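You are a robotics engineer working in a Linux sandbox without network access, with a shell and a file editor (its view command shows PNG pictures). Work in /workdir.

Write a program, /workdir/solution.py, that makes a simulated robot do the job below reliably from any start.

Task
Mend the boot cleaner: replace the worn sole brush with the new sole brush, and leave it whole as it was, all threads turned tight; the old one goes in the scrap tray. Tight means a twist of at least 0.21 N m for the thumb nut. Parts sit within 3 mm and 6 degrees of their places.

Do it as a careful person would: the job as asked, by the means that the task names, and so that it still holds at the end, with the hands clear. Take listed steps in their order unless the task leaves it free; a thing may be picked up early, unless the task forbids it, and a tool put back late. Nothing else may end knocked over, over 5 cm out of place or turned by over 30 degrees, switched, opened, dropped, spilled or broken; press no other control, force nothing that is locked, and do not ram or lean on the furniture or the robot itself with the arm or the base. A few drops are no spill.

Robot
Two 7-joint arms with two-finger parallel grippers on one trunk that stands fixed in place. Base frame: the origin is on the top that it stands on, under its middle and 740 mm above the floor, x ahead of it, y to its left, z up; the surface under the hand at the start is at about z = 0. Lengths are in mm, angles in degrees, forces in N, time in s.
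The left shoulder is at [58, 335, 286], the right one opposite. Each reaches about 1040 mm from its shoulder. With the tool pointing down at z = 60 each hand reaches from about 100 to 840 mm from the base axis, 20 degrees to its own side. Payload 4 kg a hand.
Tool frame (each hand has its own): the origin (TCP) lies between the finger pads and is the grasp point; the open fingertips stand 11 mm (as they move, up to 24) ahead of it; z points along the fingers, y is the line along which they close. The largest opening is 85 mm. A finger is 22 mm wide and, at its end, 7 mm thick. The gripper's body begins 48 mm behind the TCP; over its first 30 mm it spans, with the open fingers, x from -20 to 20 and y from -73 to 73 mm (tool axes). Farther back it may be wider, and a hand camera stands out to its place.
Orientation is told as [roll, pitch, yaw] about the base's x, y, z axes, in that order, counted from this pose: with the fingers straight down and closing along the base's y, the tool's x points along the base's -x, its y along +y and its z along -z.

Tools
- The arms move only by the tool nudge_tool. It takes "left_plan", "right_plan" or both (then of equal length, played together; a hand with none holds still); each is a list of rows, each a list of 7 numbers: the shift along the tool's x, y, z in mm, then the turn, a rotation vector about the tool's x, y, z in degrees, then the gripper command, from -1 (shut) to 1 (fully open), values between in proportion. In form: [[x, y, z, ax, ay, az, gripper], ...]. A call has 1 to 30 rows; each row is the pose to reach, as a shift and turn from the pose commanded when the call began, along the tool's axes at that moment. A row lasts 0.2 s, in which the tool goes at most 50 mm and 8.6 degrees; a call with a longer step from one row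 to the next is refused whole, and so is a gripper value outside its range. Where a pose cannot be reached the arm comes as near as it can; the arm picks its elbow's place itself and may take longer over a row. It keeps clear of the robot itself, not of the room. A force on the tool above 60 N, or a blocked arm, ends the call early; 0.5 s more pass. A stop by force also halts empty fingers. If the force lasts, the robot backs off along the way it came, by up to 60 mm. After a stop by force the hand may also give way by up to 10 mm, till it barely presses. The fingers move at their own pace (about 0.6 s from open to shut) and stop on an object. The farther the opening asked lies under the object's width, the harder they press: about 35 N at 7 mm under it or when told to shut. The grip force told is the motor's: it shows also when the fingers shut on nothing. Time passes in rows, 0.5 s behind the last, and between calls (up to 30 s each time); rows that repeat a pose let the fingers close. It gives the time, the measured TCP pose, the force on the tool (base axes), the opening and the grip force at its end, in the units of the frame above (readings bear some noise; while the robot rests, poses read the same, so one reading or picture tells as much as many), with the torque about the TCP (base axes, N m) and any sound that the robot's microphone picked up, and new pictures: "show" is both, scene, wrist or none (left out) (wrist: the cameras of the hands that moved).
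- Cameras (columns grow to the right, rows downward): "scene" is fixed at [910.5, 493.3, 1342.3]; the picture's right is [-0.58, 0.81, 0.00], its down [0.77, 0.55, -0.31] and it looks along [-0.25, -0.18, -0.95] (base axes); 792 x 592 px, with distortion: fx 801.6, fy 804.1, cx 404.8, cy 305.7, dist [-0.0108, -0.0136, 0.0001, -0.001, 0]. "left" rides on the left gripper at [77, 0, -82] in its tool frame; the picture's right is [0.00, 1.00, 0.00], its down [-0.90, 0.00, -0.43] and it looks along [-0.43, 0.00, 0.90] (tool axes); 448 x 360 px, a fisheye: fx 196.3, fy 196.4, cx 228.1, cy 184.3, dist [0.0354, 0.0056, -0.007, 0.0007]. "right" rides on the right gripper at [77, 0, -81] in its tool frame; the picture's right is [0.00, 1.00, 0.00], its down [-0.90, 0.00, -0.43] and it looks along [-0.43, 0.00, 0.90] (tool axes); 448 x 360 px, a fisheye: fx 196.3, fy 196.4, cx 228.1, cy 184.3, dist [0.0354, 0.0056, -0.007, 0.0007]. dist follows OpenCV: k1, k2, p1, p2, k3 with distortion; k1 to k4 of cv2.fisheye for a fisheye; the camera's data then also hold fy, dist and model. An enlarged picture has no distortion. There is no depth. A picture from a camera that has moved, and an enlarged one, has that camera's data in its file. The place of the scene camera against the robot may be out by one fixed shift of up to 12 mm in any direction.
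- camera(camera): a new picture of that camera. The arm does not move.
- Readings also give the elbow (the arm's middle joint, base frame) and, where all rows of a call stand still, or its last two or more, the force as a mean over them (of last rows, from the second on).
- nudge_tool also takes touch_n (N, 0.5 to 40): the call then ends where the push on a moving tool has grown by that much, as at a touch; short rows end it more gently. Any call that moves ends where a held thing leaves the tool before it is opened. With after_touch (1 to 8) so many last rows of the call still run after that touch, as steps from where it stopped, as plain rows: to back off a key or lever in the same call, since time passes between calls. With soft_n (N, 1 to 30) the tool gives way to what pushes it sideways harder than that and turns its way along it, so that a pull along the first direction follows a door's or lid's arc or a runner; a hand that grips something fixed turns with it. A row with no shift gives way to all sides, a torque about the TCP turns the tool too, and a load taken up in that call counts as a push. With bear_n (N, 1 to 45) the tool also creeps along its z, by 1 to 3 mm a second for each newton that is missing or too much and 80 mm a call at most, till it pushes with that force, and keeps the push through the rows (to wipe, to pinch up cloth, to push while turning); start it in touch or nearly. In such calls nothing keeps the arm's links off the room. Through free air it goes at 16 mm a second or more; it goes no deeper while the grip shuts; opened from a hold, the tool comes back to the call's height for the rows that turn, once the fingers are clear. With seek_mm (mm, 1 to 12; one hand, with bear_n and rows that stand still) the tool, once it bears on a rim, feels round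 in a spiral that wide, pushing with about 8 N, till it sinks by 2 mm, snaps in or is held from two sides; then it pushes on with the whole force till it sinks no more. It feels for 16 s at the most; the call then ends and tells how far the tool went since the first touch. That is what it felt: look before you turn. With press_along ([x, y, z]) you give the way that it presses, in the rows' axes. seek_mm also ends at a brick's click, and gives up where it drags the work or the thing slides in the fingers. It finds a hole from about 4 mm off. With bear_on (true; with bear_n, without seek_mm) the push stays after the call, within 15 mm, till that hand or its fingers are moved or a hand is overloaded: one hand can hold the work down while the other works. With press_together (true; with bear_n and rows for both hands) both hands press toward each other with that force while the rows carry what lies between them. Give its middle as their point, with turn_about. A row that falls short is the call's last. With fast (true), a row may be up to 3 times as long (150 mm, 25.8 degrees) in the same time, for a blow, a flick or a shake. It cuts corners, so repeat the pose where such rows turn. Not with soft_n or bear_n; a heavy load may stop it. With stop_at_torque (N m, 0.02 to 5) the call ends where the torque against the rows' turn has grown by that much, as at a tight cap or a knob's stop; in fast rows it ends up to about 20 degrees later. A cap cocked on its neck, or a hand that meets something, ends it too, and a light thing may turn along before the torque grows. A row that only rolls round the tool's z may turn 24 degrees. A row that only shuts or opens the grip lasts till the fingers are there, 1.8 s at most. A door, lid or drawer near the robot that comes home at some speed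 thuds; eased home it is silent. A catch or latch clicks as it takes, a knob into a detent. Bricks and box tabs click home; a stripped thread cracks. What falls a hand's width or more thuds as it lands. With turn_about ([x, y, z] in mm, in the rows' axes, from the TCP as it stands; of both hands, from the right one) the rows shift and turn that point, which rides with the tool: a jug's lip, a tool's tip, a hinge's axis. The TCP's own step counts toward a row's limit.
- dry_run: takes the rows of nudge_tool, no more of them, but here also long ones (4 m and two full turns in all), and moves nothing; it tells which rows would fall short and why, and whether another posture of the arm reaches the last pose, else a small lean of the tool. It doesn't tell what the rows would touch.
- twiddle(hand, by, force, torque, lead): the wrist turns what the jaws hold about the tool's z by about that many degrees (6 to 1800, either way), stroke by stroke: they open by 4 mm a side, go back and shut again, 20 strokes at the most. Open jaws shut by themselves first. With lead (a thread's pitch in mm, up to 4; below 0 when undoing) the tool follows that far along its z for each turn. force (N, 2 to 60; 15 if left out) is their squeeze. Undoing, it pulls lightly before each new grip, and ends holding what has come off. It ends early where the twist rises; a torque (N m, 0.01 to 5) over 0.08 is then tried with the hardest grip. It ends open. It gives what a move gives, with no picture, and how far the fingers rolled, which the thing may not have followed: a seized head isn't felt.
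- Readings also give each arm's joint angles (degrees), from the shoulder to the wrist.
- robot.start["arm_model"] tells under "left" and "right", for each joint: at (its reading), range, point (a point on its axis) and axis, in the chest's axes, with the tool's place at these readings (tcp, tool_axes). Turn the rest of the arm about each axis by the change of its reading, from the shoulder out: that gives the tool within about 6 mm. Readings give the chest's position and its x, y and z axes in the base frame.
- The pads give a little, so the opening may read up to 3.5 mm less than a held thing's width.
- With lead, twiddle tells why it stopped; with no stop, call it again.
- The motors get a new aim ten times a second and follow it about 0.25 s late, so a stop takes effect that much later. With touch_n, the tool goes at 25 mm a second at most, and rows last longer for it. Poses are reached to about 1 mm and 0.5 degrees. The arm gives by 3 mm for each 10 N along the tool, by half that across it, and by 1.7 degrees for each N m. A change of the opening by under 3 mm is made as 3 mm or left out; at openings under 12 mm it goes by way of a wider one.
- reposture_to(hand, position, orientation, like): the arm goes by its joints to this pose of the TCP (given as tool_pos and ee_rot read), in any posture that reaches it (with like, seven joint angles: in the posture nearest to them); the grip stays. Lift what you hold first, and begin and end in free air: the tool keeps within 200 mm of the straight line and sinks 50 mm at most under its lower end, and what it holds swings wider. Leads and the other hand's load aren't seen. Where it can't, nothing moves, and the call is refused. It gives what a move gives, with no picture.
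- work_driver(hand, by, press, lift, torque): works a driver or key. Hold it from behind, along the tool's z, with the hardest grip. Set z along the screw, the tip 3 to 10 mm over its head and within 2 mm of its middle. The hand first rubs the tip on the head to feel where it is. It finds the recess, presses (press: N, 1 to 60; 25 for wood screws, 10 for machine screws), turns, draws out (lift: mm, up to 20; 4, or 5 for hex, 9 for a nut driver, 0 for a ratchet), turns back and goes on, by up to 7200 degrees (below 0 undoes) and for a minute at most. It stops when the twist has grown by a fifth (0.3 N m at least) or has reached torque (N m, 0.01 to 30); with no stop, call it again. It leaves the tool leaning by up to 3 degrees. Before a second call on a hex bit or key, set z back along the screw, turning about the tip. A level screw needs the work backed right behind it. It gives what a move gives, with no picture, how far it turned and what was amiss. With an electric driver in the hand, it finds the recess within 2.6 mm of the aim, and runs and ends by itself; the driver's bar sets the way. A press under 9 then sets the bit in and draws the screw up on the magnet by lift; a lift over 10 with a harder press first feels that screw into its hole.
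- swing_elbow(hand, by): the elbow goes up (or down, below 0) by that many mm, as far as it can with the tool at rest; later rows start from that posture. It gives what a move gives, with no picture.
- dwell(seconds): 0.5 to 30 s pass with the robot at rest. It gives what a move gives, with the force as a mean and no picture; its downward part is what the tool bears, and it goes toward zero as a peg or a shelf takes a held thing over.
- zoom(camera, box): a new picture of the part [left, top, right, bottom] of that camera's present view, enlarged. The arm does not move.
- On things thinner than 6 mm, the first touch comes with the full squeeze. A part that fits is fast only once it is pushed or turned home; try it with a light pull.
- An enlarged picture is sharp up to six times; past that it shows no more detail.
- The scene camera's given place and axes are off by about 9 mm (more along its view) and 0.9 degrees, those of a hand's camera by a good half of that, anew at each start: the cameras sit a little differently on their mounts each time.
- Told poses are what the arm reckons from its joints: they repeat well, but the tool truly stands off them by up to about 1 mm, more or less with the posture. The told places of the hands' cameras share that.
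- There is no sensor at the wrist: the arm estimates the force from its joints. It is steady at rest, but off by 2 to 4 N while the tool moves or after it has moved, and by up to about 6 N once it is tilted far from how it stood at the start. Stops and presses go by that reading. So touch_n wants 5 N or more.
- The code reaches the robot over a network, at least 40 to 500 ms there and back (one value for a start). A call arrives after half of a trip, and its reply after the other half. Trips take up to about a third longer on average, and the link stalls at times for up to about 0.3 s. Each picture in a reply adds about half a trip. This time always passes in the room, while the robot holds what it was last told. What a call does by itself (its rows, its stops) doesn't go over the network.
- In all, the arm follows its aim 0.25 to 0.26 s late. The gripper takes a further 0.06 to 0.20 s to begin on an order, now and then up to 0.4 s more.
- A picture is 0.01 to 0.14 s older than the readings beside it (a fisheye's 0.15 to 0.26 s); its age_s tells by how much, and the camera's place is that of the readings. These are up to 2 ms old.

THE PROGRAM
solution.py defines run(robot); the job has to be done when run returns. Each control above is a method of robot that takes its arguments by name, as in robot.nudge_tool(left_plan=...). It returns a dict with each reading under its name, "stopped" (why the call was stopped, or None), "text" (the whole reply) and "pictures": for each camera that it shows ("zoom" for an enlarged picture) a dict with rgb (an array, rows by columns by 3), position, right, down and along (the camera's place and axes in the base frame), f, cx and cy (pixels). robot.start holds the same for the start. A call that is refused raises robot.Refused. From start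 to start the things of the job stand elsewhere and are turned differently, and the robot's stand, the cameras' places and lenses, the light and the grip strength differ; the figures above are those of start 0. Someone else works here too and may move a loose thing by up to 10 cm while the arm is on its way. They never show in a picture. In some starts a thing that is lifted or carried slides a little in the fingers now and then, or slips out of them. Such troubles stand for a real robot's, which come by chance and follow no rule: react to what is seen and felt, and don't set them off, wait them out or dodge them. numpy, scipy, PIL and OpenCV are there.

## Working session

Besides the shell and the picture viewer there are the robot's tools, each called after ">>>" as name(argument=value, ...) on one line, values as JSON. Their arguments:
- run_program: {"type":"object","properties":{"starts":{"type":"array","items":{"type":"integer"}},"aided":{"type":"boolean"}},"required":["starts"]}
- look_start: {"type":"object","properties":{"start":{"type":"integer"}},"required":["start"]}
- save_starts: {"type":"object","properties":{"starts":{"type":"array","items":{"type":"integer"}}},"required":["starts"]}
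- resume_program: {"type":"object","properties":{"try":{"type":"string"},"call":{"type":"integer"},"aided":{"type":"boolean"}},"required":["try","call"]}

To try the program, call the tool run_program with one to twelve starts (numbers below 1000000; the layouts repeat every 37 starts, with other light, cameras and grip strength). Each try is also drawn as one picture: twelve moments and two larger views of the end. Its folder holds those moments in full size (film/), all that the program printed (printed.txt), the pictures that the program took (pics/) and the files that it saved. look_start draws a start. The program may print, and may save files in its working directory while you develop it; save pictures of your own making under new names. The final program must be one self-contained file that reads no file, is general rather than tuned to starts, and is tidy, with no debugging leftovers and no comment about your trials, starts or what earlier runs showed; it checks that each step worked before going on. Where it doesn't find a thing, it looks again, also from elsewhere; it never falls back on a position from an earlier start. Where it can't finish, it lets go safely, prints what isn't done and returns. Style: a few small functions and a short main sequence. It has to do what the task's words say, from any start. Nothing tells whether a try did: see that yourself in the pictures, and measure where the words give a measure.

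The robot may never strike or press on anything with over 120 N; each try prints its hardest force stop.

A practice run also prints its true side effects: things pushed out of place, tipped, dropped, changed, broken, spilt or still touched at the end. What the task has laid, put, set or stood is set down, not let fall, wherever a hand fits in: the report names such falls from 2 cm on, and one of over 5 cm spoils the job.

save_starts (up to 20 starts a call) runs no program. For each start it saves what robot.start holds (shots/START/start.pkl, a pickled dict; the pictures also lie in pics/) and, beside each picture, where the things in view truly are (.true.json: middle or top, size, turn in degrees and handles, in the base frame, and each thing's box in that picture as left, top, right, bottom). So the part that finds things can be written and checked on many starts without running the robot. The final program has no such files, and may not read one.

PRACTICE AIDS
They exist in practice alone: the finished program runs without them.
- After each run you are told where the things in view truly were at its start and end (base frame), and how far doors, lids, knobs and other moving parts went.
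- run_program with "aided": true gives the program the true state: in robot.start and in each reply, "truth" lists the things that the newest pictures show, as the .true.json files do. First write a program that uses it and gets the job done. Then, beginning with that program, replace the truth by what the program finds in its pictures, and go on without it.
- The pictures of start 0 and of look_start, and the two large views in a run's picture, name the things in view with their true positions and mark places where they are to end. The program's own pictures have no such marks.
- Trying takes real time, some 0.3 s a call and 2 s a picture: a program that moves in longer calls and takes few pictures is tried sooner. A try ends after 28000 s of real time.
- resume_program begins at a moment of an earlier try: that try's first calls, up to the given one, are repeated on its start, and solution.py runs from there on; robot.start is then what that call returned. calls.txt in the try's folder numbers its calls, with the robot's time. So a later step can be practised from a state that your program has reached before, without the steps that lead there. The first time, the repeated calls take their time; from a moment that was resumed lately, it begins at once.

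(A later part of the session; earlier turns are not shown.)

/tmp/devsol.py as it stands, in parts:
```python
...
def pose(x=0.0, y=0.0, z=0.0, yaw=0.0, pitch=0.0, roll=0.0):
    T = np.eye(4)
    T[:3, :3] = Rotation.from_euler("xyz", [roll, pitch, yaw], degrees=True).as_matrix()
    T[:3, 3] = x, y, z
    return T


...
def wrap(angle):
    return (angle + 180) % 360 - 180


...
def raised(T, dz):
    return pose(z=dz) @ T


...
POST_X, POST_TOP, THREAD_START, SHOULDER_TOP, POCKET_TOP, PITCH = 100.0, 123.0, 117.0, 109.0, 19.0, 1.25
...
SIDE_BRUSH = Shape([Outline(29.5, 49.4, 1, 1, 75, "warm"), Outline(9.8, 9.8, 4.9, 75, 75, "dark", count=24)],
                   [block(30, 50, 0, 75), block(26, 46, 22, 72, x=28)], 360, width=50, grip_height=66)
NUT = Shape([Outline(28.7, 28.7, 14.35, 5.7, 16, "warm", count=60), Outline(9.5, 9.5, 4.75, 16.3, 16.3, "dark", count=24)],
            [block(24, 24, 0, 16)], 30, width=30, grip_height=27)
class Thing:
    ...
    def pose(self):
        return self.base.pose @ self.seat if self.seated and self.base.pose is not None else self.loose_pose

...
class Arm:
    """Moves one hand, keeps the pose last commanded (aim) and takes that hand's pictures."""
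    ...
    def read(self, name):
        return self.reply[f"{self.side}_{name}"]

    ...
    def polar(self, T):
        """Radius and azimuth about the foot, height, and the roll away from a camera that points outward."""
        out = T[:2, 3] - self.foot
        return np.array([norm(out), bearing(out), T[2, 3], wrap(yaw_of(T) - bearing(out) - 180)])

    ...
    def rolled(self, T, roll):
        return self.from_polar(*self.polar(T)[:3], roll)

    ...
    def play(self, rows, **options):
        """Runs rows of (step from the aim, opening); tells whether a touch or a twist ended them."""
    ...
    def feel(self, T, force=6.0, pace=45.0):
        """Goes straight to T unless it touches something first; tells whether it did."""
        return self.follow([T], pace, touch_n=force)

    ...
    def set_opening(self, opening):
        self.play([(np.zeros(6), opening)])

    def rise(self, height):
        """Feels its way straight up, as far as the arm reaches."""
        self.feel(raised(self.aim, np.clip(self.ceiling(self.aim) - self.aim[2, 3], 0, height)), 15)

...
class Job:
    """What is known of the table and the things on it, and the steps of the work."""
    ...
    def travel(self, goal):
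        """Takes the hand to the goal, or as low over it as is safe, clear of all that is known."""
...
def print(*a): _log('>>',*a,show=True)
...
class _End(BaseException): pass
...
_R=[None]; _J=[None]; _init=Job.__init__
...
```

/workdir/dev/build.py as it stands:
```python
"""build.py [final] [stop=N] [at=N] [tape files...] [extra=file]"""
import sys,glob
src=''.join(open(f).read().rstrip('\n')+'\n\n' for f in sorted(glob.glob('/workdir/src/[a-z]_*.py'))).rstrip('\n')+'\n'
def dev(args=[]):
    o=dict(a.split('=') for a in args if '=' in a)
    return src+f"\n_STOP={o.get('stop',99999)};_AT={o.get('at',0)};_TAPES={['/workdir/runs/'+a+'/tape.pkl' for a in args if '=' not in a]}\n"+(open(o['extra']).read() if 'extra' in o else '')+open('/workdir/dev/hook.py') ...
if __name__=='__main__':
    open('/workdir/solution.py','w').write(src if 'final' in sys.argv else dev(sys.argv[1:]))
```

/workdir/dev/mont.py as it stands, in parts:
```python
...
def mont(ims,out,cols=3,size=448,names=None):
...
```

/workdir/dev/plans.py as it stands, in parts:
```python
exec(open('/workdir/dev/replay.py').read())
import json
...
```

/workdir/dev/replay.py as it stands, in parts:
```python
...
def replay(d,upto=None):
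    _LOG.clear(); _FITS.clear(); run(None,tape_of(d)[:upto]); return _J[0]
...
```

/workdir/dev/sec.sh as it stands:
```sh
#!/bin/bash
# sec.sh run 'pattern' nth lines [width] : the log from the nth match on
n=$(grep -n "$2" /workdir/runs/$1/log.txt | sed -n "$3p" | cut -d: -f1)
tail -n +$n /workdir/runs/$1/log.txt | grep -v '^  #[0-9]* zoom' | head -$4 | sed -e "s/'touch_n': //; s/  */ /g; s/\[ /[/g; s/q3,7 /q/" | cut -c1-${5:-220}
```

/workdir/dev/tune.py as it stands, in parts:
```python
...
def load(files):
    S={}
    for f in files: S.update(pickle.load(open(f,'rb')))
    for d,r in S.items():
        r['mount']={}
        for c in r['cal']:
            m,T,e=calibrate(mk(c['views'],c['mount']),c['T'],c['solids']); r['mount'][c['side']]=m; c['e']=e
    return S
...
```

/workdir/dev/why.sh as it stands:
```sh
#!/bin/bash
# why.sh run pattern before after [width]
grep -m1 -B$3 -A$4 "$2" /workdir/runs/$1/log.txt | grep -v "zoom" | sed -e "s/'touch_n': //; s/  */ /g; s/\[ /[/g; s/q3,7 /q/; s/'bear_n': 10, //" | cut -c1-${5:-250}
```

```bash
cd /workdir; cat runs/01[78]*/printed.txt | grep seat | sed 's/>> seat //; s/\[/ /; s/\]/ /' | awk '{n=NF; name=$1" "$2; x=$(n-6); y=$(n-5); d=sqrt(x*x+y*y); if(d>mx[name])mx[name]=d; if(d>1.6) print name,x,y,$(n-1),$n; if(!(name in mn)||$n<mn[name])mn[name]=$n} END{for(k in mx)print k,"max",mx[k],"minshare",mn[k]}'; dev/why.sh 018_start7 "did not come down" 16 0 200; dev/why.sh 018_start9 "does not come free" 8 0 200
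```

```text
side brush -2. 0.5 0.2 0.83
thumb nut -3. 0. -0. 1.0
side brush -1.5 1.5 -0.1 0.84
keeper frame -1.2 -1.3 0. 1.0
side brush -2. -0.1 -0. 0.85
side brush -1.7 -0.3 0.1 0.82
thumb nut -1.7 0.3 0. 0.94
side brush -1.5 1. -0.8 0.86
thumb nut -1.9 0.1 0. 0.8
new sole max 1.04403 minshare 0.5
thumb nut max 3 minshare 0.72
side brush max 2.12132 minshare 0.76
keeper frame max 1.76918 minshare 0.84
 #266 r 2 t648.9 p[584.6 88.4 204.4] r[0.2 0. -174.8] F[0.4 1.9 0.3] Tz0.03 o50.1/40.7 q25,-26 
 #267 r 3 {6.0} t651.2 p[584.8 88.5 174.3] r[0.3 0. -174.8] F[-0.2 1. 0.6] Tz0.23 o50.1/40.7 q25,-26 ['STOP2 touch']
 #268 r 2 {'seek_mm': 4} t659.3 p[586.7 86.9 103.5] r[-1.1 -0.3 -174.8] F[0.1 1.1 2.9] Tz0.01 o50.1/41.0 q23,-23 ['the right: [1.9, -1.6, -70.8]', 'STOP2 it sank and bears again, or is held from two s
 #269 r 10 {6.0} t660.9 p[586.8 86.7 103.4] r[-1.3 -0.3 -174.8] F[0.6 1.5 2.3] Tz0.01 o50.1/41.2 q23,-23 ['STOP5 touch']
 #270 r 21 t665.6 p[586.6 87.5 103.7] r[-0.4 0. -174.9] F[-1.4 2.5 3.8] Tz0.01 o50.1/41.2 q23,-24 
 #271 r 19 t670.0 p[586.6 87.5 103.6] r[-0.4 0. -174.9] F[-1.4 1.7 6.6] Tz-0.02 o50.1/40.5 q23,-24 
 #272 r 7 {6.0} t671.4 p[587. 86.9 103.5] r[-0.4 0. -174.9] F[-0.3 0.8 2.3] Tz0.04 o50.1/40.7 q23,-24 ['STOP4 touch']
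 #273 r 21 t676.2 p[586.7 87.9 105.7] r[0. 0.3 -174.9] F[-0.7 1.2 -0.7] Tz0.03 o50.1/41.1 q23,-25 
 #274 r 21 t680.9 p[586.9 87.9 103.7] r[0. 0.2 -174.9] F[0.1 0.8 0.4] Tz0.18 o50.1/40.5 q23,-24 
 #275 r 7 {6.0} t682.2 p[586.8 87.9 103.7] r[0. 0.2 -174.9] F[0. 0.6 1.1] Tz0.19 o50.1/40.8 q23,-25 ['STOP4 touch']
 #276 r 21 t687.0 p[586.7 88. 106.5] r[0. 0.3 -174.9] F[0.1 -0.1 -0.3] Tz-0.1 o50.1/40.9 q22,-25 
 #277 r 21 t691.8 p[586.8 88.1 103.9] r[0. 0.3 -174.9] F[0.1 0. 1.4] Tz-0.12 o50.1/40.9 q22,-25 
 #278 r 3 t692.9 p[586.8 88.1 103.9] r[0. 0.3 -174.9] F[1.2 0.3 0.7] Tz-0.13 o50.1/40.5 q22,-25 
 #279 r 7 {6.0} t694.4 p[586.6 88.1 103.8] r[0. 0.3 -174.9] F[0.4 0.5 1.4] Tz-0.09 o50.1/40.7 q22,-25 ['STOP5 touch']
 lowered side brush off [-2.3 0.3 3.8 -0. 0.3 0. ]
 #280 r 3 {15} t698.9 p[586.4 87.9 201.1] r[0. 0.3 -174.9] F[0.7 0.9 -0.6] Tz-0.02 o50.1/40.4 q22,-27 
>> the side brush did not come down on its place; trying again
 #139 r 16 t426.0 p[212.3 39.7 184.8] r[0.2 0. -158.6] F[2.7 1. 0.7] Tz-0.15 o85.1/0.2 q30,-33 
 fit#140 BASE [210. 40.3 0. 21.5 0. 0. ] share 1.00
 #141 r 9 t429.1 p[210.1 39.6 79.5] r[0. 0. -158.4] F[0.1 0.5 2.1] Tz-0.04 o85.1/0.1 q25,-25 
 #142 r 1 {6.0} t430.9 p[209.9 39.1 54.3] r[0.1 0. -158.4] F[0.8 3.3 3.3] Tz-0.1 o85.1/0.1 q23,-23 
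 #143 r 1 t432.4 p[210. 39.3 54.3] r[0. 0. -158.4] F[0.9 3.1 3. ] Tz-0.11 o71.8/38.4 q23,-23 
 #144 r 5 {7} t434.2 p[210. 39.4 58.7] r[0. 0. -158.4] F[1.3 1.3 -0.9] Tz-0.12 o71.8/39.2 q23,-24 ['STOP5 touch']
 #145 r 1 {12} t435.2 p[209.9 39.5 54.8] r[0.1 0. -158.4] F[1.3 0.8 -0.1] Tz-0.16 o71.8/38.9 q23,-23 
>> the keeper frame does not come free; trying again
```

```bash
cd /workdir; cat dev/mont.py; cat > /tmp/t1.py <<'E'
import sys,glob,cv2; sys.path.insert(0,'/workdir/dev')
from mont import mont
fs=sorted(glob.glob('/workdir/runs/017_start7/pics/3[0-9][0-9]*.png'))[-10:-2]
ims=[cv2.imread(f) for f in fs]; names=[f.split('/')[-1] for f in fs]
for i in range(0,27,1):
    if i in (1,3,5,6,11,12,14,15,20,21,23,26):
        f=glob.glob(f'/workdir/shots/{i}/pics/*scene*.png')[0]; ims.append(cv2.imread(f)); names.append(str(i))
mont(ims,'/tmp/m.png',5,340,names)
E
python3 /tmp/t1.py
```

```text
import sys,cv2,numpy as np,pickle
def load(f):
    if f.endswith('.pkl'): return pickle.load(open(f,'rb'))['rgb'][:,:,::-1].copy()
    return cv2.imread(f)
def mont(ims,out,cols=3,size=448,names=None):
    t=[]
    for i,im in enumerate(ims):
        s=size/max(im.shape[:2]); im=cv2.resize(im,None,fx=s,fy=s,interpolation=cv2.INTER_CUBIC if s>1 else cv2.INTER_AREA)
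        c=np.zeros((size,size,3),np.uint8); c[:im.shape[0],:im.shape[1]]=im[:size,:size]
        if names: cv2.putText(c,names[i],(3,14),0,.5,(0,255,255),1)
        t.append(c)
    while len(t)%cols: t.append(np.zeros_like(t[0]))
    cv2.imwrite(out,np.vstack([np.hstack(t[j:j+cols]) for j in range(0,len(t),cols)]))
if __name__=='__main__':
    out,cols,size,*fs=sys.argv[1:]
    mont([load(f) for f in fs],out,int(cols),int(size),[f.split('/')[-1][:-4] for f in fs])
```

View /tmp/m.png

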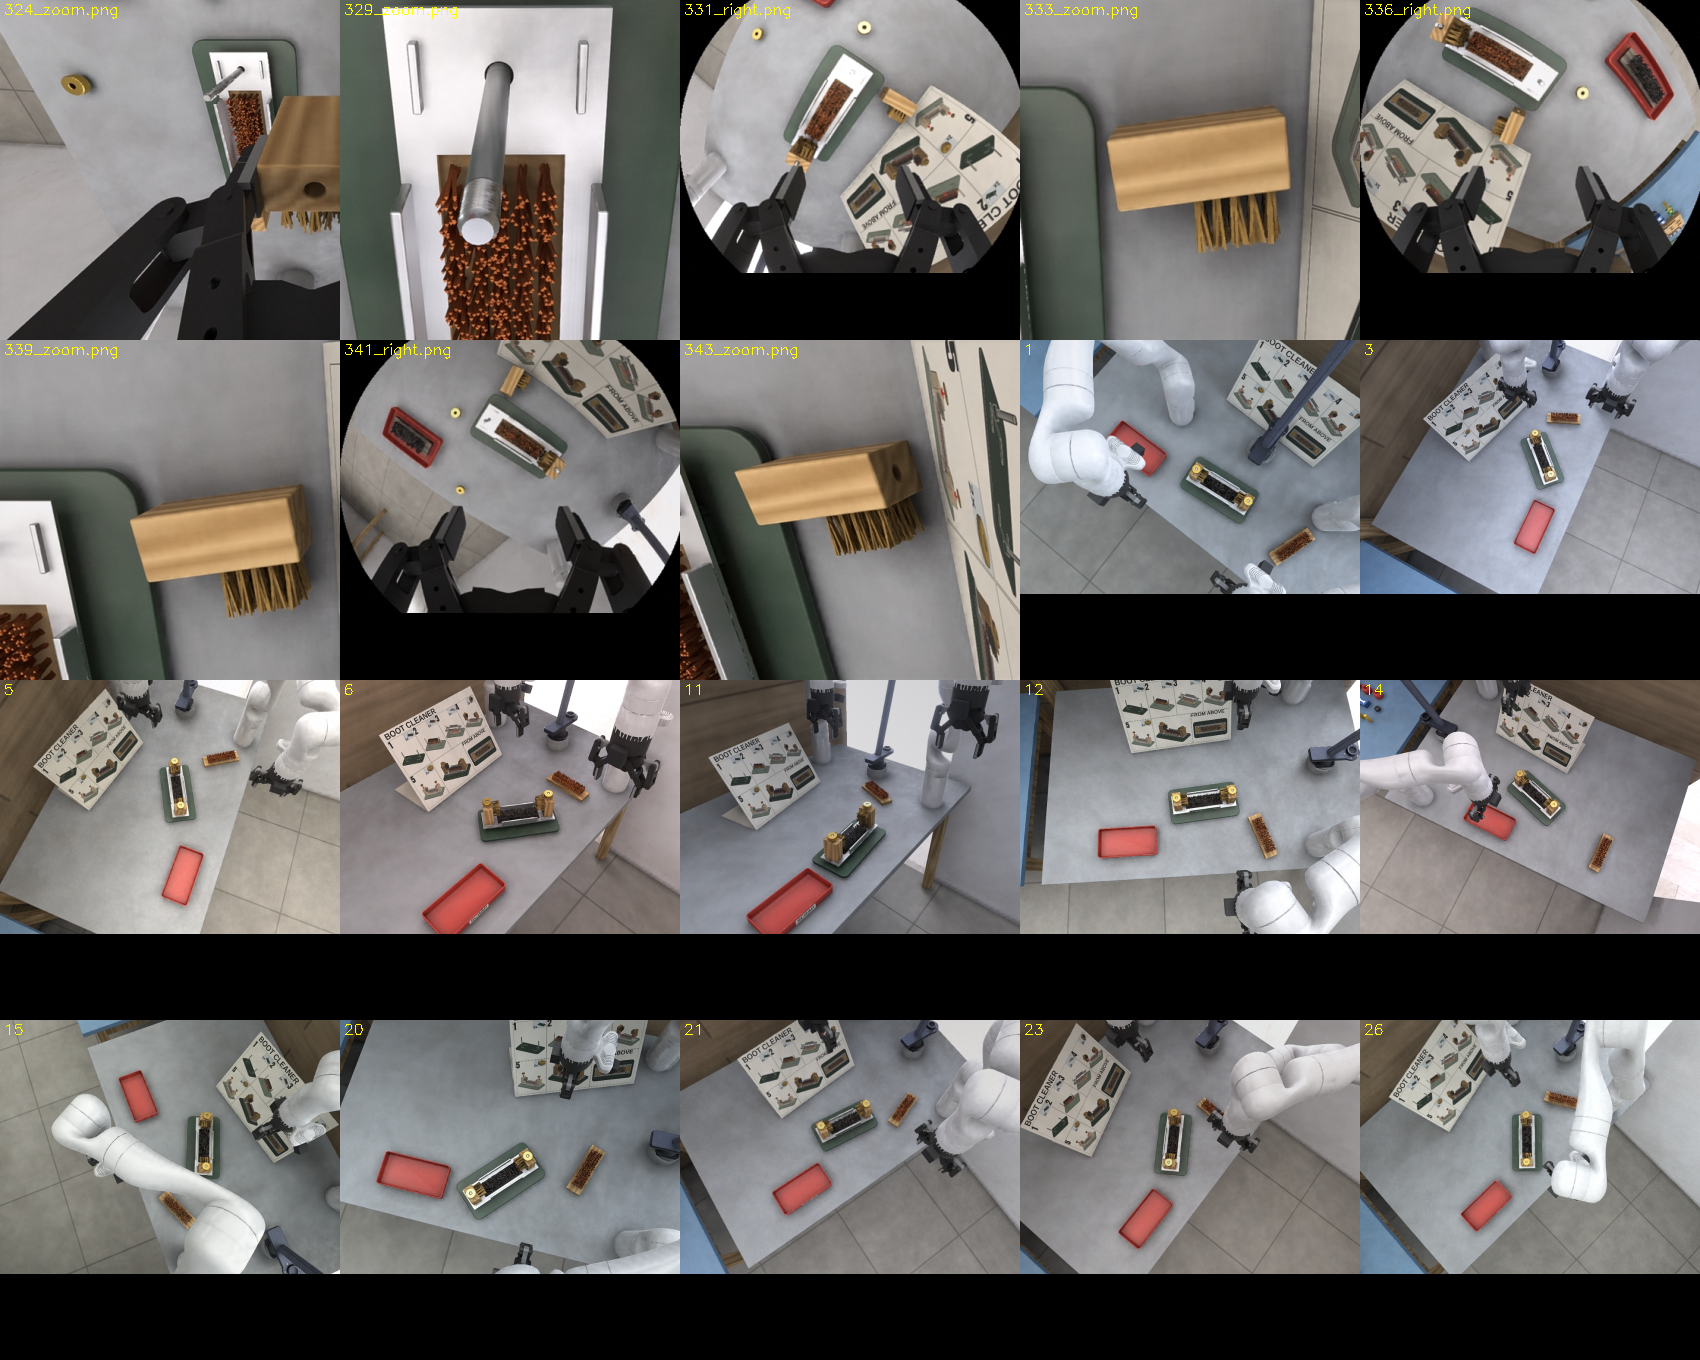

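```bash
cd /workdir; grep -n twiddle runs/018_start16/log.txt runs/018_start13/log.txt | cut -c1-420; cat > /tmp/x_tight.py <<'E'
_put_on=Job.put_on
_lg=Arm.let_go
def _let_go(arm,shape):
    r=_R[0]
    if len(r.rec)>=len(r.tape) and r.rec[-1][0]=='twiddle':
        def show(tag):
            p=np.array(arm.read('tool_pos')); n=min((x for x in r.truth if x['name']=='thumb nut'),key=lambda x:norm(np.array(x.get('centre') or x['top'])-p))
            print(tag,'hand',arm.read('ee_rot')[2],'Tz',arm.read('torque')[2],'nut',n.get('yaw'),n.get('centre') or n['top'],arm.reply['stopped'] or '', 'crack' in arm.reply['text'])
        show('open'); arm.set_opening(18); show('grip')
        for i in range(10):
            arm.play([(np.array([0,0,0,0,0,-1.5]),18)]*2); show(i)
        arm.set_opening(44); show('open')
        raise _End()
    _lg(arm,shape)
Arm.let_go=_let_go
E
N=$(grep twiddle runs/018_start16/log.txt | head -1 | sed 's/ *#\([0-9]*\).*/\1/'); echo $N; python3 dev/build.py at=$N extra=/tmp/x_tight.py 018_start16; grep -n twiddle runs/018_start16/calls.txt | cut -c1-100
```

```text
runs/018_start16/log.txt:503:  #322 l twiddle {'by': 900, 'torque': 0.3, 'lead': 1.25} t923.1 p[449.6  44.9 137.2] r[ 0.  -0.2 66.6] F[-0.3  0.6 -0.6] Tz0.07 o44.4/0.1 q3,7 -28,60 ['fingers rolled: 490.0', 'strokes: 6', 'stopped: the twist at the wrist rose to the torque asked for']
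runs/018_start16/log.txt:568:  #364 l twiddle {'by': 900, 'torque': 0.3, 'lead': 1.25} t1079.5 p[641.1 103.3 135.8] r[  0.3  -0.2 113.1] F[ 0.4 -0.7 -0.7] Tz-0.16 o44.4/0.0 q3,7 -0,46 ['fingers rolled: 390.0', 'strokes: 4', 'stopped: the twist at the wrist rose to the torque asked for']
runs/018_start13/log.txt:533:  #344 r twiddle {'by': 900, 'torque': 0.3, 'lead': 1.25} t874.5 p[ 185.3 -129.4  136.9] r[  -0.1   -0.1 -172.4] F[-0.9 -1.7  1.1] Tz0.09 o44.5/0.1 q3,7 -32,-60 ['fingers rolled: 396.0', 'strokes: 4', 'stopped: the twist at the wrist rose to the torque asked for']
runs/018_start13/log.txt:600:  #388 r twiddle {'by': 900, 'torque': 0.3, 'lead': 1.25} t1018.5 p[218.4  68.1 137.3] r[   0.1   -0.3 -163.5] F[2.5 0.2 0.2] Tz-0.08 o44.5/0.0 q3,7 2,-50 ['fingers rolled: 400.0', 'strokes: 4', 'stopped: the twist at the wrist rose to the torque asked for']
322
322:322 923.1 s twiddle
364:364 1079.5 s twiddle
```

>>> resume_program(try="018_start16", call=322, aided=true)

```text
start 16: the program ran to its end; ended at 956 s after 12 calls; force stops 0; side effects: none; picture: runs/019_start16/film.png
truly, at the start (base frame, mm): boot cleaner base middle [546.0, 73.0, 62.0], turned -163.0 degrees; keeper frame middle [546.0, 73.0, 42.0], turned -163.0 degrees; new sole brush middle [279.0, 309.0, 20.0], turned 131.0 degrees; side brush middle [630.0, 99.0, 71.0], turned -163.0 degrees; side brush middle [461.0, 48.0, 71.0], turned 17.0 degrees; thumb nut middle [641.0, 102.0, 117.0], turned -163.0 degrees; thumb nut middle [450.0, 44.0, 117.0], turned -163.0 degrees; worn sole brush middle [546.0, 73.0, 34.0], turned -163.0 degrees; scrap top [600.0, 283.0, 4.0], turned -3.0 degrees; scrap tray middle [600.0, 283.0, 15.0], turned -3.0 degrees; leaflet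 middle [581.0, -262.0, 133.0], turned 179.0 degrees
truly, at the end (base frame, mm): boot cleaner base middle [546.0, 74.0, 62.0], turned -163.0 degrees; keeper frame middle [546.0, 74.0, 42.0], turned 17.0 degrees; new sole brush middle [546.0, 74.0, 34.0], turned 17.0 degrees; side brush middle [630.0, 99.0, 72.0], turned -163.0 degrees; side brush middle [461.0, 49.0, 71.0], turned 17.0 degrees; thumb nut middle [473.0, -87.0, 8.0], turned -141.0 degrees; thumb nut middle [450.0, 45.0, 117.0], turned 175.0 degrees; worn sole brush middle [599.0, 282.0, 24.0], turned 178.0 degrees; scrap top [600.0, 283.0, 4.0], turned -3.0 degrees; scrap tray middle [600.0, 283.0, 15.0], turned -3.0 degrees; leaflet middle [581.0, -262.0, 133.0], turned 179.0 degrees
>> grip hand 66.6 Tz 0.11 nut 177.0 [450.0, 45.0, 117.0]  False
>> 0 hand 66.0 Tz 0.41 nut 177.0 [450.0, 45.0, 117.0]  False
>> 1 hand 64.3 Tz 0.44 nut 176.0 [450.0, 45.0, 117.0]  False
>> 2 hand 62.6 Tz 0.35 nut 176.0 [450.0, 45.0, 117.0]  False
>> 3 hand 61.1 Tz 0.45 nut 176.0 [450.0, 45.0, 117.0]  False
>> 4 hand 59.8 Tz 0.39 nut 175.0 [450.0, 45.0, 117.0]  False
>> 5 hand 57.9 Tz 0.26 nut 175.0 [450.0, 45.0, 117.0]  False
>> 6 hand 56.7 Tz 0.35 nut 175.0 [450.0, 45.0, 117.0]  False
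>> 7 hand 55.0 Tz 0.32 nut 175.0 [450.0, 45.0, 117.0]  False
>> 8 hand 53.7 Tz 0.26 nut 175.0 [450.0, 45.0, 117.0]  False
>> 9 hand 52.2 Tz 0.33 nut 175.0 [450.0, 45.0, 117.0]  False
>> open hand 51.5 Tz 0.16 nut 175.0 [450.0, 45.0, 117.0]  False
calls 334 time 955.4 cpu 18
```

```bash
cd /workdir; cat > /tmp/t1.py <<'E'
import pickle,glob,numpy as np
for d in sorted(glob.glob('runs/01[5678]*')):
    t=pickle.load(open(d+'/tape.pkl','rb'))
    out=[]
    for n,(nm,kw,r) in enumerate(t):
        if nm=='twiddle':
            p=np.array(r[kw['hand']+'_tool_pos']); tr=r['truth']
            nut=min((x for x in tr if x['name']=='thumb nut'),key=lambda x:np.linalg.norm(np.array(x['centre'])-p)); b=[x for x in tr if 'base' in x['name']][0]
            out.append((round((nut['yaw']-b['yaw']+180)%360-180),nut['centre'][2],[l for l in r['text'].split('\n') if 'rolled' in l][0][16:],round(t[n-3][2].get(kw['hand']+'_grip_force',0))))
    tr=t[0][2]['truth']; b=[x for x in tr if 'base' in x['name']]
    print(d[5:],[round(x['yaw']-b[0]['yaw']) for x in tr if x['name']=='thumb nut' and b],out)
E
python3 /tmp/t1.py; dev/sec.sh 018_start16 take_off 1 16 200 | tail -9
```

```text
015_start0 [0, 0] []
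015_start18 [0, 0] []
015_start2 [0, 0] []
016_start1 [0, 0] [(-21, 117.0, '400.0', 0), (-13, 117.0, '400.0', 0)]
016_start37 [0, 0] [(-22, 117.0, '400.0', 0), (-47, 117.0, '421.0', 0)]
016_start8 [0, 0] []
016_start9 [0, 0] []
017_start10 [0, 0] [(-15, 117.0, '400.0', 0), (-15, 117.0, '400.0', 0)]
017_start17 [0, 0] [(-19, 117.0, '400.0', 0), (-16, 117.0, '402.0', 0)]
017_start59 [0, 0] [(-20, 117.0, '400.0', 0), (-19, 117.0, '400.0', 0)]
017_start7 [0, 0] []
017_start8 [0, 0] []
017_start9 [0, 0] [(-14, 117.0, '400.0', 0), (-23, 117.0, '400.0', 0)]
018_start13 [0, 0] [(2, 117.0, '396.0', 0), (-18, 117.0, '400.0', 0)]
018_start16 [0, 0] [(-20, 117.0, '490.0', 0), (-4, 117.0, '390.0', 0)]
018_start4 [0, 0] []
018_start7 [0, 0] [(-15, 117.0, '400.0', 0), (-17, 117.0, '406.0', 0)]
018_start8 [0, 0] [(-12, 117.0, '400.0', 0), (-16, 117.0, '396.0', 0)]
018_start9 [0, 0] [(-13, 117.0, '400.0', 0), (-17, 117.0, '456.0', 0)]
 #31 l 1 {6.0} t92.7 p[640.5 100.5 135.4] r[0.1 0.1 32.6] F[0.4 0.6 0.2] Tz0.05 o44.4/0.1 q-37,109 
 #32 l 19 t98.0 p[640.7 104. 136.9] r[0. 0. -75.] F[-0.6 5.3 -0.3] Tz-0.04 o28.8/40.7 q51,-103 
 #33 l 19 t103.6 p[640.1 101.3 136.6] r[0. 0.1 32.6] F[0.4 0.7 -1.2] Tz0.08 o44.4/0.0 q-34,110 
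 #34 l 19 t108.9 p[640.6 104.2 137.4] r[0.1 0. -75.1] F[-0.4 5.6 -2. ] Tz0.05 o30.0/40.8 q49,-104 
 #35 l 19 t114.4 p[640.4 100.6 138. ] r[-0.2 -0.2 32.5] F[-0.5 0.6 0.1] Tz-0.01 o44.1/0.0 q-46,105 
 #36 l 19 t119.8 p[641. 103.4 138.5] r[0.1 0.1 -75.1] F[-1. 6. -0.1] Tz-0.01 o29.1/41.1 q29,-113 
 #37 l 19 t125.4 p[640.5 100.7 139.1] r[-0.1 0.1 32.4] F[-1.2 0.3 0.2] Tz-0.16 o44.4/0.0 q-46,105 
 #38 l 19 t130.7 p[640.6 104.3 139.5] r[0. 0.2 -74.7] F[-2.2 5.7 -0.2] Tz-0.03 o29.7/40.9 q33,-111 
 #39 l 19 t136.5 p[640. 100.5 139.1] r[-0.1 0. 32.5] F[-0.6 1.8 -0.8] Tz-0.05 o43.5/0.0 q-44,106 
```

```bash
cd /workdir; cat > /tmp/x_tight.py <<'E'
_lg=Arm.let_go
def _let_go(arm,shape):
    r=_R[0]
    if len(r.rec)>=len(r.tape) and r.rec[-1][0]=='twiddle':
        def show(tag):
            p=np.array(arm.read('tool_pos')); n=min((x for x in r.truth if x['name']=='thumb nut'),key=lambda x:norm(np.array(x.get('centre') or x['top'])-p))
            b=[x for x in r.truth if 'base' in x['name']][0]
            print(tag,'hand',arm.read('ee_rot')[2],'Tz',arm.read('torque')[2],'nut',wrap(n['yaw']-b['yaw']),b['yaw'],(arm.reply['stopped'] or '')[-60:], [l for l in arm.reply['text'].split('\n') if 'heard' in l or 'rolled' in l])
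        show('open'); arm.set_opening(18); show('grip')
        for i in range(9):
            arm.play([(np.array([0,0,0,0,0,-3.5]),18)]*4); show(i)
        arm.set_opening(44); show('open')
        for tq in (0.3,0.4,0.5,0.7,1.0):
            arm.reply=r.twiddle(hand=arm.side,by=200,torque=tq,lead=PITCH); show(tq)
        raise _End()
    _lg(arm,shape)
Arm.let_go=_let_go
E
python3 dev/build.py at=344 extra=/tmp/x_tight.py 018_start13
```

```text
(no output)
```

>>> resume_program(try="018_start13", call=344, aided=true)

```text
start 13: the program ran to its end; ended at 1020 s after 16 calls; force stops 0; side effects: none; picture: runs/020_start13/film.png
truly, at the start (base frame, mm): boot cleaner base middle [202.0, -31.0, 62.0], turned 81.0 degrees; keeper frame middle [202.0, -31.0, 42.0], turned 81.0 degrees; new sole brush middle [253.0, 225.0, 20.0], turned 102.0 degrees; side brush middle [188.0, -118.0, 71.0], turned 81.0 degrees; side brush middle [217.0, 56.0, 71.0], turned -99.0 degrees; thumb nut middle [186.0, -129.0, 117.0], turned 81.0 degrees; thumb nut middle [219.0, 68.0, 117.0], turned 81.0 degrees; worn sole brush middle [202.0, -31.0, 34.0], turned 81.0 degrees; scrap top [225.0, -330.0, 4.0], turned 90.0 degrees; scrap tray middle [225.0, -330.0, 15.0], turned 90.0 degrees
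truly, at the end (base frame, mm): boot cleaner base middle [202.0, -31.0, 62.0], turned 80.0 degrees; keeper frame middle [202.0, -32.0, 42.0], turned 80.0 degrees; new sole brush middle [203.0, -31.0, 34.0], turned 80.0 degrees; side brush middle [187.0, -119.0, 71.0], turned 81.0 degrees; side brush middle [217.0, 55.0, 72.0], turned -100.0 degrees; thumb nut middle [185.0, -130.0, 117.0], turned 69.0 degrees; thumb nut middle [148.0, 191.0, 8.0], turned 89.0 degrees; worn sole brush middle [226.0, -331.0, 24.0], turned 90.0 degrees; scrap top [225.0, -332.0, 4.0], turned 90.0 degrees; scrap tray middle [225.0, -332.0, 15.0], turned 90.0 degrees; leaflet middle [-210.0, -84.0, 133.0], turned 82.0 degrees
>> grip hand -172.4 Tz -0.04 nut 2.0 80.0  []
>> 0 hand -175.1 Tz 0.21 nut 1.0 80.0  []
>> 1 hand -178.5 Tz 0.35 nut -1.0 80.0  []
>> 2 hand 178.0 Tz 0.36 nut -3.0 80.0  []
>> 3 hand 174.4 Tz 0.14 nut -4.0 80.0  []
>> 4 hand 170.8 Tz 0.22 nut -4.0 80.0  []
>> 5 hand 167.2 Tz 0.19 nut -4.0 80.0  []
>> 6 hand 163.7 Tz -0.02 nut -4.0 80.0  []
>> 7 hand 160.3 Tz 0.03 nut -4.0 80.0  []
>> 8 hand 156.5 Tz 0.02 nut -4.0 80.0  []
>> open hand 156.4 Tz -0.1 nut -4.0 80.0  []
>> 0.3 hand 152.4 Tz 0.09 nut -3.0 80.0 the twist at the wrist rose to the torque asked for ['fingers rolled: 2.0']
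>> 0.4 hand 150.2 Tz 0.02 nut -4.0 80.0 the twist at the wrist rose to the torque asked for ['fingers rolled: 1.0']
>> 0.5 hand -95.9 Tz -0.17 nut -5.0 80.0 the twist at the wrist rose to the torque asked for ['fingers rolled: 113.0']
>> 0.7 hand -114.9 Tz 0.22 nut -7.0 80.0  ['fingers rolled: 200.0']
>> 1.0 hand -112.0 Tz -0.03 nut -11.0 80.0 it turns too hard, or the strokes slip, at about 0.78 N m ['fingers rolled: 160.0']
calls 360 time 1019.9 cpu 16
```

```bash
cd /workdir; python3 - <<'E'
import json,glob
t=json.load(open(glob.glob('/workdir/shots/14/pics/*scene*.true.json')[0])); t=t if isinstance(t,list) else list(t.values())[0]
for x in t: print(x['name'],x.get('centre') or x.get('top'),x['yaw'])
E
cat > /tmp/t1.py <<'E'
exec(open('/workdir/dev/replay.py').read())
replay('018_start16')
ims=[];names=[]
for n,views,shape,T,R,solids,share in _FITS:
    if shape in (NUT,SIDE_BRUSH) and n not in [int(x[1:]) for x in names]:
        ims.append(views[0].lens['rgb'][:,:,::-1].copy()); names.append(f'#{n}')
mont(ims[:12],'/tmp/m.png',6,280,names)
E
python3 /tmp/t1.py | tail -1
```

```text
Traceback (most recent call last):
  File "<stdin>", line 3, in <module>
TypeError: 'float' object is not iterable
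```

View /tmp/m.png

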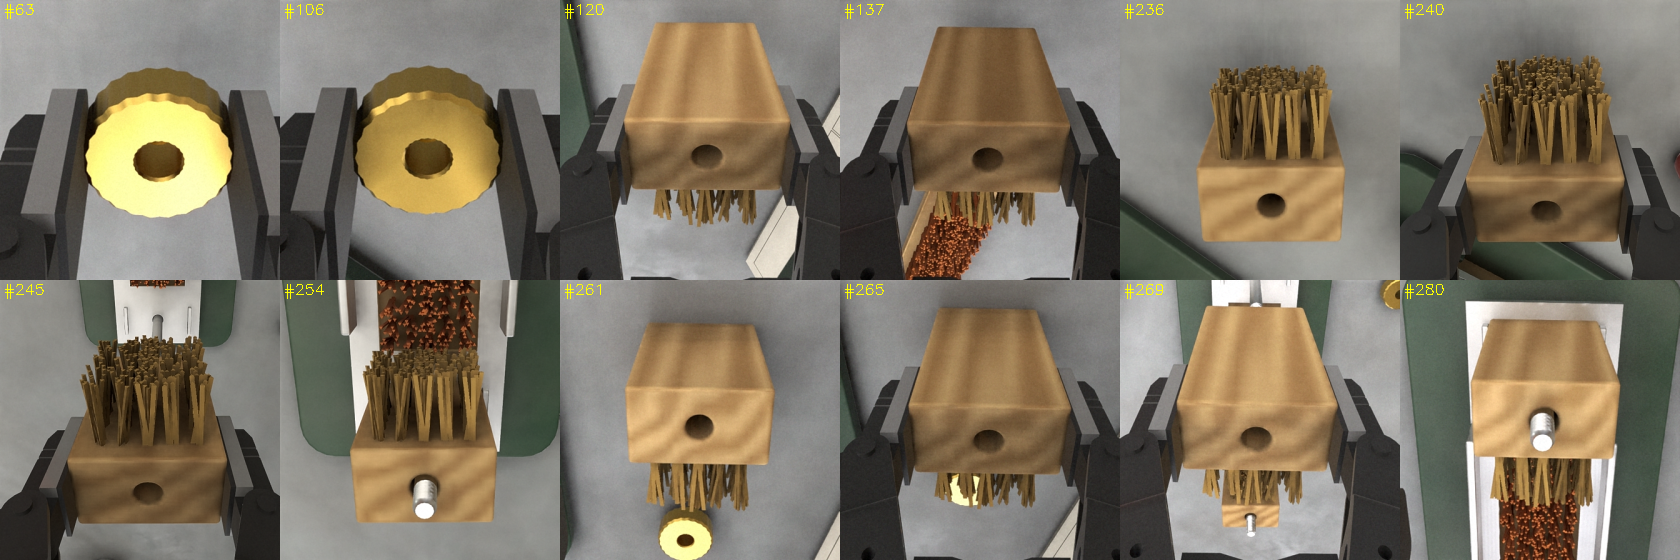

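```bash
cd /workdir; python3 - <<'E'
import json,glob
t=json.load(open(glob.glob('/workdir/shots/14/pics/*scene*.true.json')[0]))['things']
for x in t: print(x['name'],x.get('centre') or x.get('top'),x['yaw'])
E
```

```text
boot cleaner base [542.0, -106.0, 62.0] -19.0
keeper frame [542.0, -106.0, 42.0] -19.0
new sole brush [913.0, -217.0, 20.0] 88.0
side brush [459.0, -78.0, 71.0] -19.0
side brush [626.0, -135.0, 71.0] 161.0
thumb nut [448.0, -74.0, 117.0] -19.0
thumb nut [637.0, -138.0, 117.0] -19.0
worn sole brush [542.0, -106.0, 34.0] -19.0
scrap [399.0, -296.0, 4.0] -1.0
leaflet [429.0, 191.0, 133.0] -7.0
scrap tray [399.0, -296.0, 15.0] -1.0
```

```bash
cd /workdir; cat > /tmp/x_rig.py <<'E'
_pick=Job.pick
def _p(s,part,grip):
    r=_R[0]
    if len(r.rec)>=len(r.tape) and part.shape is SIDE_BRUSH:
        arm=s.arm; arm.opening=80
        for z in (66,40):
            H=min((part.pose@pose(12,0,z,y) for y in (90,-90)),key=lambda H:abs(arm.polar(H)[3]))
            s.travel(raised(H,10)); t=arm.feel(H); arm.set_opening(18); print('x grip',z,t,arm.read('opening'),arm.read('grip_force'))
            print([x for x in r.truth if x['name']=='side brush' and x['centre'][2]<60]); arm.set_opening(80); arm.rise(60)
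        arm.opening=20; H=arm.rolled(s.new.pose@pose(z=24+50),0); s.travel(H); t=arm.feel(raised(H,-34),pace=2)
        print('on bristles',t,arm.pose[2,3]-24-14,arm.read('ft_force'))
        arm.rise(60); raise _End()
    _pick(s,part,grip)
Job.pick=_p
E
grep -n -A3 "^pick side" runs/018_start16/log.txt | cut -c1-60 | sed -n 11,15p
```

```text
355:pick side brush
356-locate side brush
357-  #234 r 21  t654.5 p[419.9 191.  153.5] r[ -0.1   0.  -
358-  #235 r 3  t656.0 p[419.6 191.  136.1] r[ -0.1   0.  -3
--
```

```bash
cd /workdir; python3 dev/build.py at=233 extra=/tmp/x_rig.py 018_start16; sed -n 351,354p runs/018_start16/log.txt | cut -c1-60
```

```text
locate base
  #232 r 9  t648.6 p[450.5  43.5 180.3] r[   0.2   -0.2 -163
  #233 zoom {'camera': 'right', 'box': [56, 0, 392, 245]}
    fit#233 BASE [546.8  74.    0.   17.1   0.    0. ] share
```

>>> resume_program(try="018_start16", call=233, aided=true)

```text
start 16: the program ran to its end; ended at 649 s after 0 calls; force stops 0; side effects: none; picture: runs/021_start16/film.png
truly, at the start (base frame, mm): boot cleaner base middle [546.0, 73.0, 62.0], turned -163.0 degrees; keeper frame middle [546.0, 73.0, 42.0], turned -163.0 degrees; new sole brush middle [279.0, 309.0, 20.0], turned 131.0 degrees; side brush middle [630.0, 99.0, 71.0], turned -163.0 degrees; side brush middle [461.0, 48.0, 71.0], turned 17.0 degrees; thumb nut middle [641.0, 102.0, 117.0], turned -163.0 degrees; thumb nut middle [450.0, 44.0, 117.0], turned -163.0 degrees; worn sole brush middle [546.0, 73.0, 34.0], turned -163.0 degrees; scrap top [600.0, 283.0, 4.0], turned -3.0 degrees; scrap tray middle [600.0, 283.0, 15.0], turned -3.0 degrees; leaflet middle [581.0, -262.0, 133.0], turned 179.0 degrees
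truly, at the end (base frame, mm): boot cleaner base middle [546.0, 74.0, 62.0], turned -163.0 degrees; keeper frame middle [546.0, 73.0, 42.0], turned 17.0 degrees; new sole brush middle [546.0, 73.0, 34.0], turned 17.0 degrees; side brush middle [561.0, -70.0, 38.0], turned -165.0 degrees; side brush middle [410.0, 198.0, 38.0], turned 150.0 degrees; thumb nut middle [473.0, -87.0, 8.0], turned -141.0 degrees; thumb nut middle [655.0, -32.0, 8.0], turned -150.0 degrees; worn sole brush middle [599.0, 282.0, 24.0], turned 178.0 degrees; scrap top [600.0, 283.0, 4.0], turned -3.0 degrees; scrap tray middle [600.0, 283.0, 15.0], turned -3.0 degrees; leaflet middle [581.0, -262.0, 133.0], turned 179.0 degrees
no tape
```

```bash
cd /workdir; python3 dev/build.py at=232 extra=/tmp/x_rig.py 018_start16
```

```text
(no output)
```

>>> resume_program(try="018_start16", call=232, aided=true)

```text
start 16: the program ran to its end; ended at 698 s after 14 calls; force stops 0; side effects: none; picture: runs/022_start16/film.png
truly, at the start (base frame, mm): boot cleaner base middle [546.0, 73.0, 62.0], turned -163.0 degrees; keeper frame middle [546.0, 73.0, 42.0], turned -163.0 degrees; new sole brush middle [279.0, 309.0, 20.0], turned 131.0 degrees; side brush middle [630.0, 99.0, 71.0], turned -163.0 degrees; side brush middle [461.0, 48.0, 71.0], turned 17.0 degrees; thumb nut middle [641.0, 102.0, 117.0], turned -163.0 degrees; thumb nut middle [450.0, 44.0, 117.0], turned -163.0 degrees; worn sole brush middle [546.0, 73.0, 34.0], turned -163.0 degrees; scrap top [600.0, 283.0, 4.0], turned -3.0 degrees; scrap tray middle [600.0, 283.0, 15.0], turned -3.0 degrees; leaflet middle [581.0, -262.0, 133.0], turned 179.0 degrees
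truly, at the end (base frame, mm): boot cleaner base middle [546.0, 74.0, 62.0], turned -163.0 degrees; keeper frame middle [546.0, 73.0, 42.0], turned 17.0 degrees; new sole brush middle [546.0, 73.0, 34.0], turned 17.0 degrees; side brush middle [561.0, -70.0, 38.0], turned -165.0 degrees; side brush middle [412.0, 198.0, 38.0], turned 150.0 degrees; thumb nut middle [473.0, -87.0, 8.0], turned -141.0 degrees; thumb nut middle [655.0, -32.0, 8.0], turned -150.0 degrees; worn sole brush middle [599.0, 282.0, 24.0], turned 178.0 degrees; scrap top [600.0, 283.0, 4.0], turned -3.0 degrees; scrap tray middle [600.0, 283.0, 15.0], turned -3.0 degrees; leaflet middle [581.0, -262.0, 133.0], turned 179.0 degrees
>> x grip 66 False 53.7 41.0
>> [{'name': 'side brush', 'centre': [561.0, -70.0, 38.0], 'size': [54.0, 50.0, 75.0], 'yaw': -165.0, 'tilt': 0, 'foot_top_z': [0.0, 75.0]}, {'name': 'side brush', 'centre': [410.0, 199.0, 38.0], 'size': [54.0, 50.0, 75.0], 'yaw': 150.0, 'tilt': 1, 'foot_top_z': [0.0, 75.0]}]
>> x grip 40 False 56.4 39.9
>> [{'name': 'side brush', 'centre': [561.0, -70.0, 38.0], 'size': [54.0, 50.0, 75.0], 'yaw': -165.0, 'tilt': 0, 'foot_top_z': [0.0, 75.0]}, {'name': 'side brush', 'centre': [410.0, 199.0, 38.0], 'size': [54.0, 50.0, 75.0], 'yaw': 150.0, 'tilt': 2, 'foot_top_z': [-1.0, 76.0]}]
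>> on bristles True 40.00000000000004 [-0.4, -0.5, 3.1]
calls 246 time 698.3 cpu 16
```

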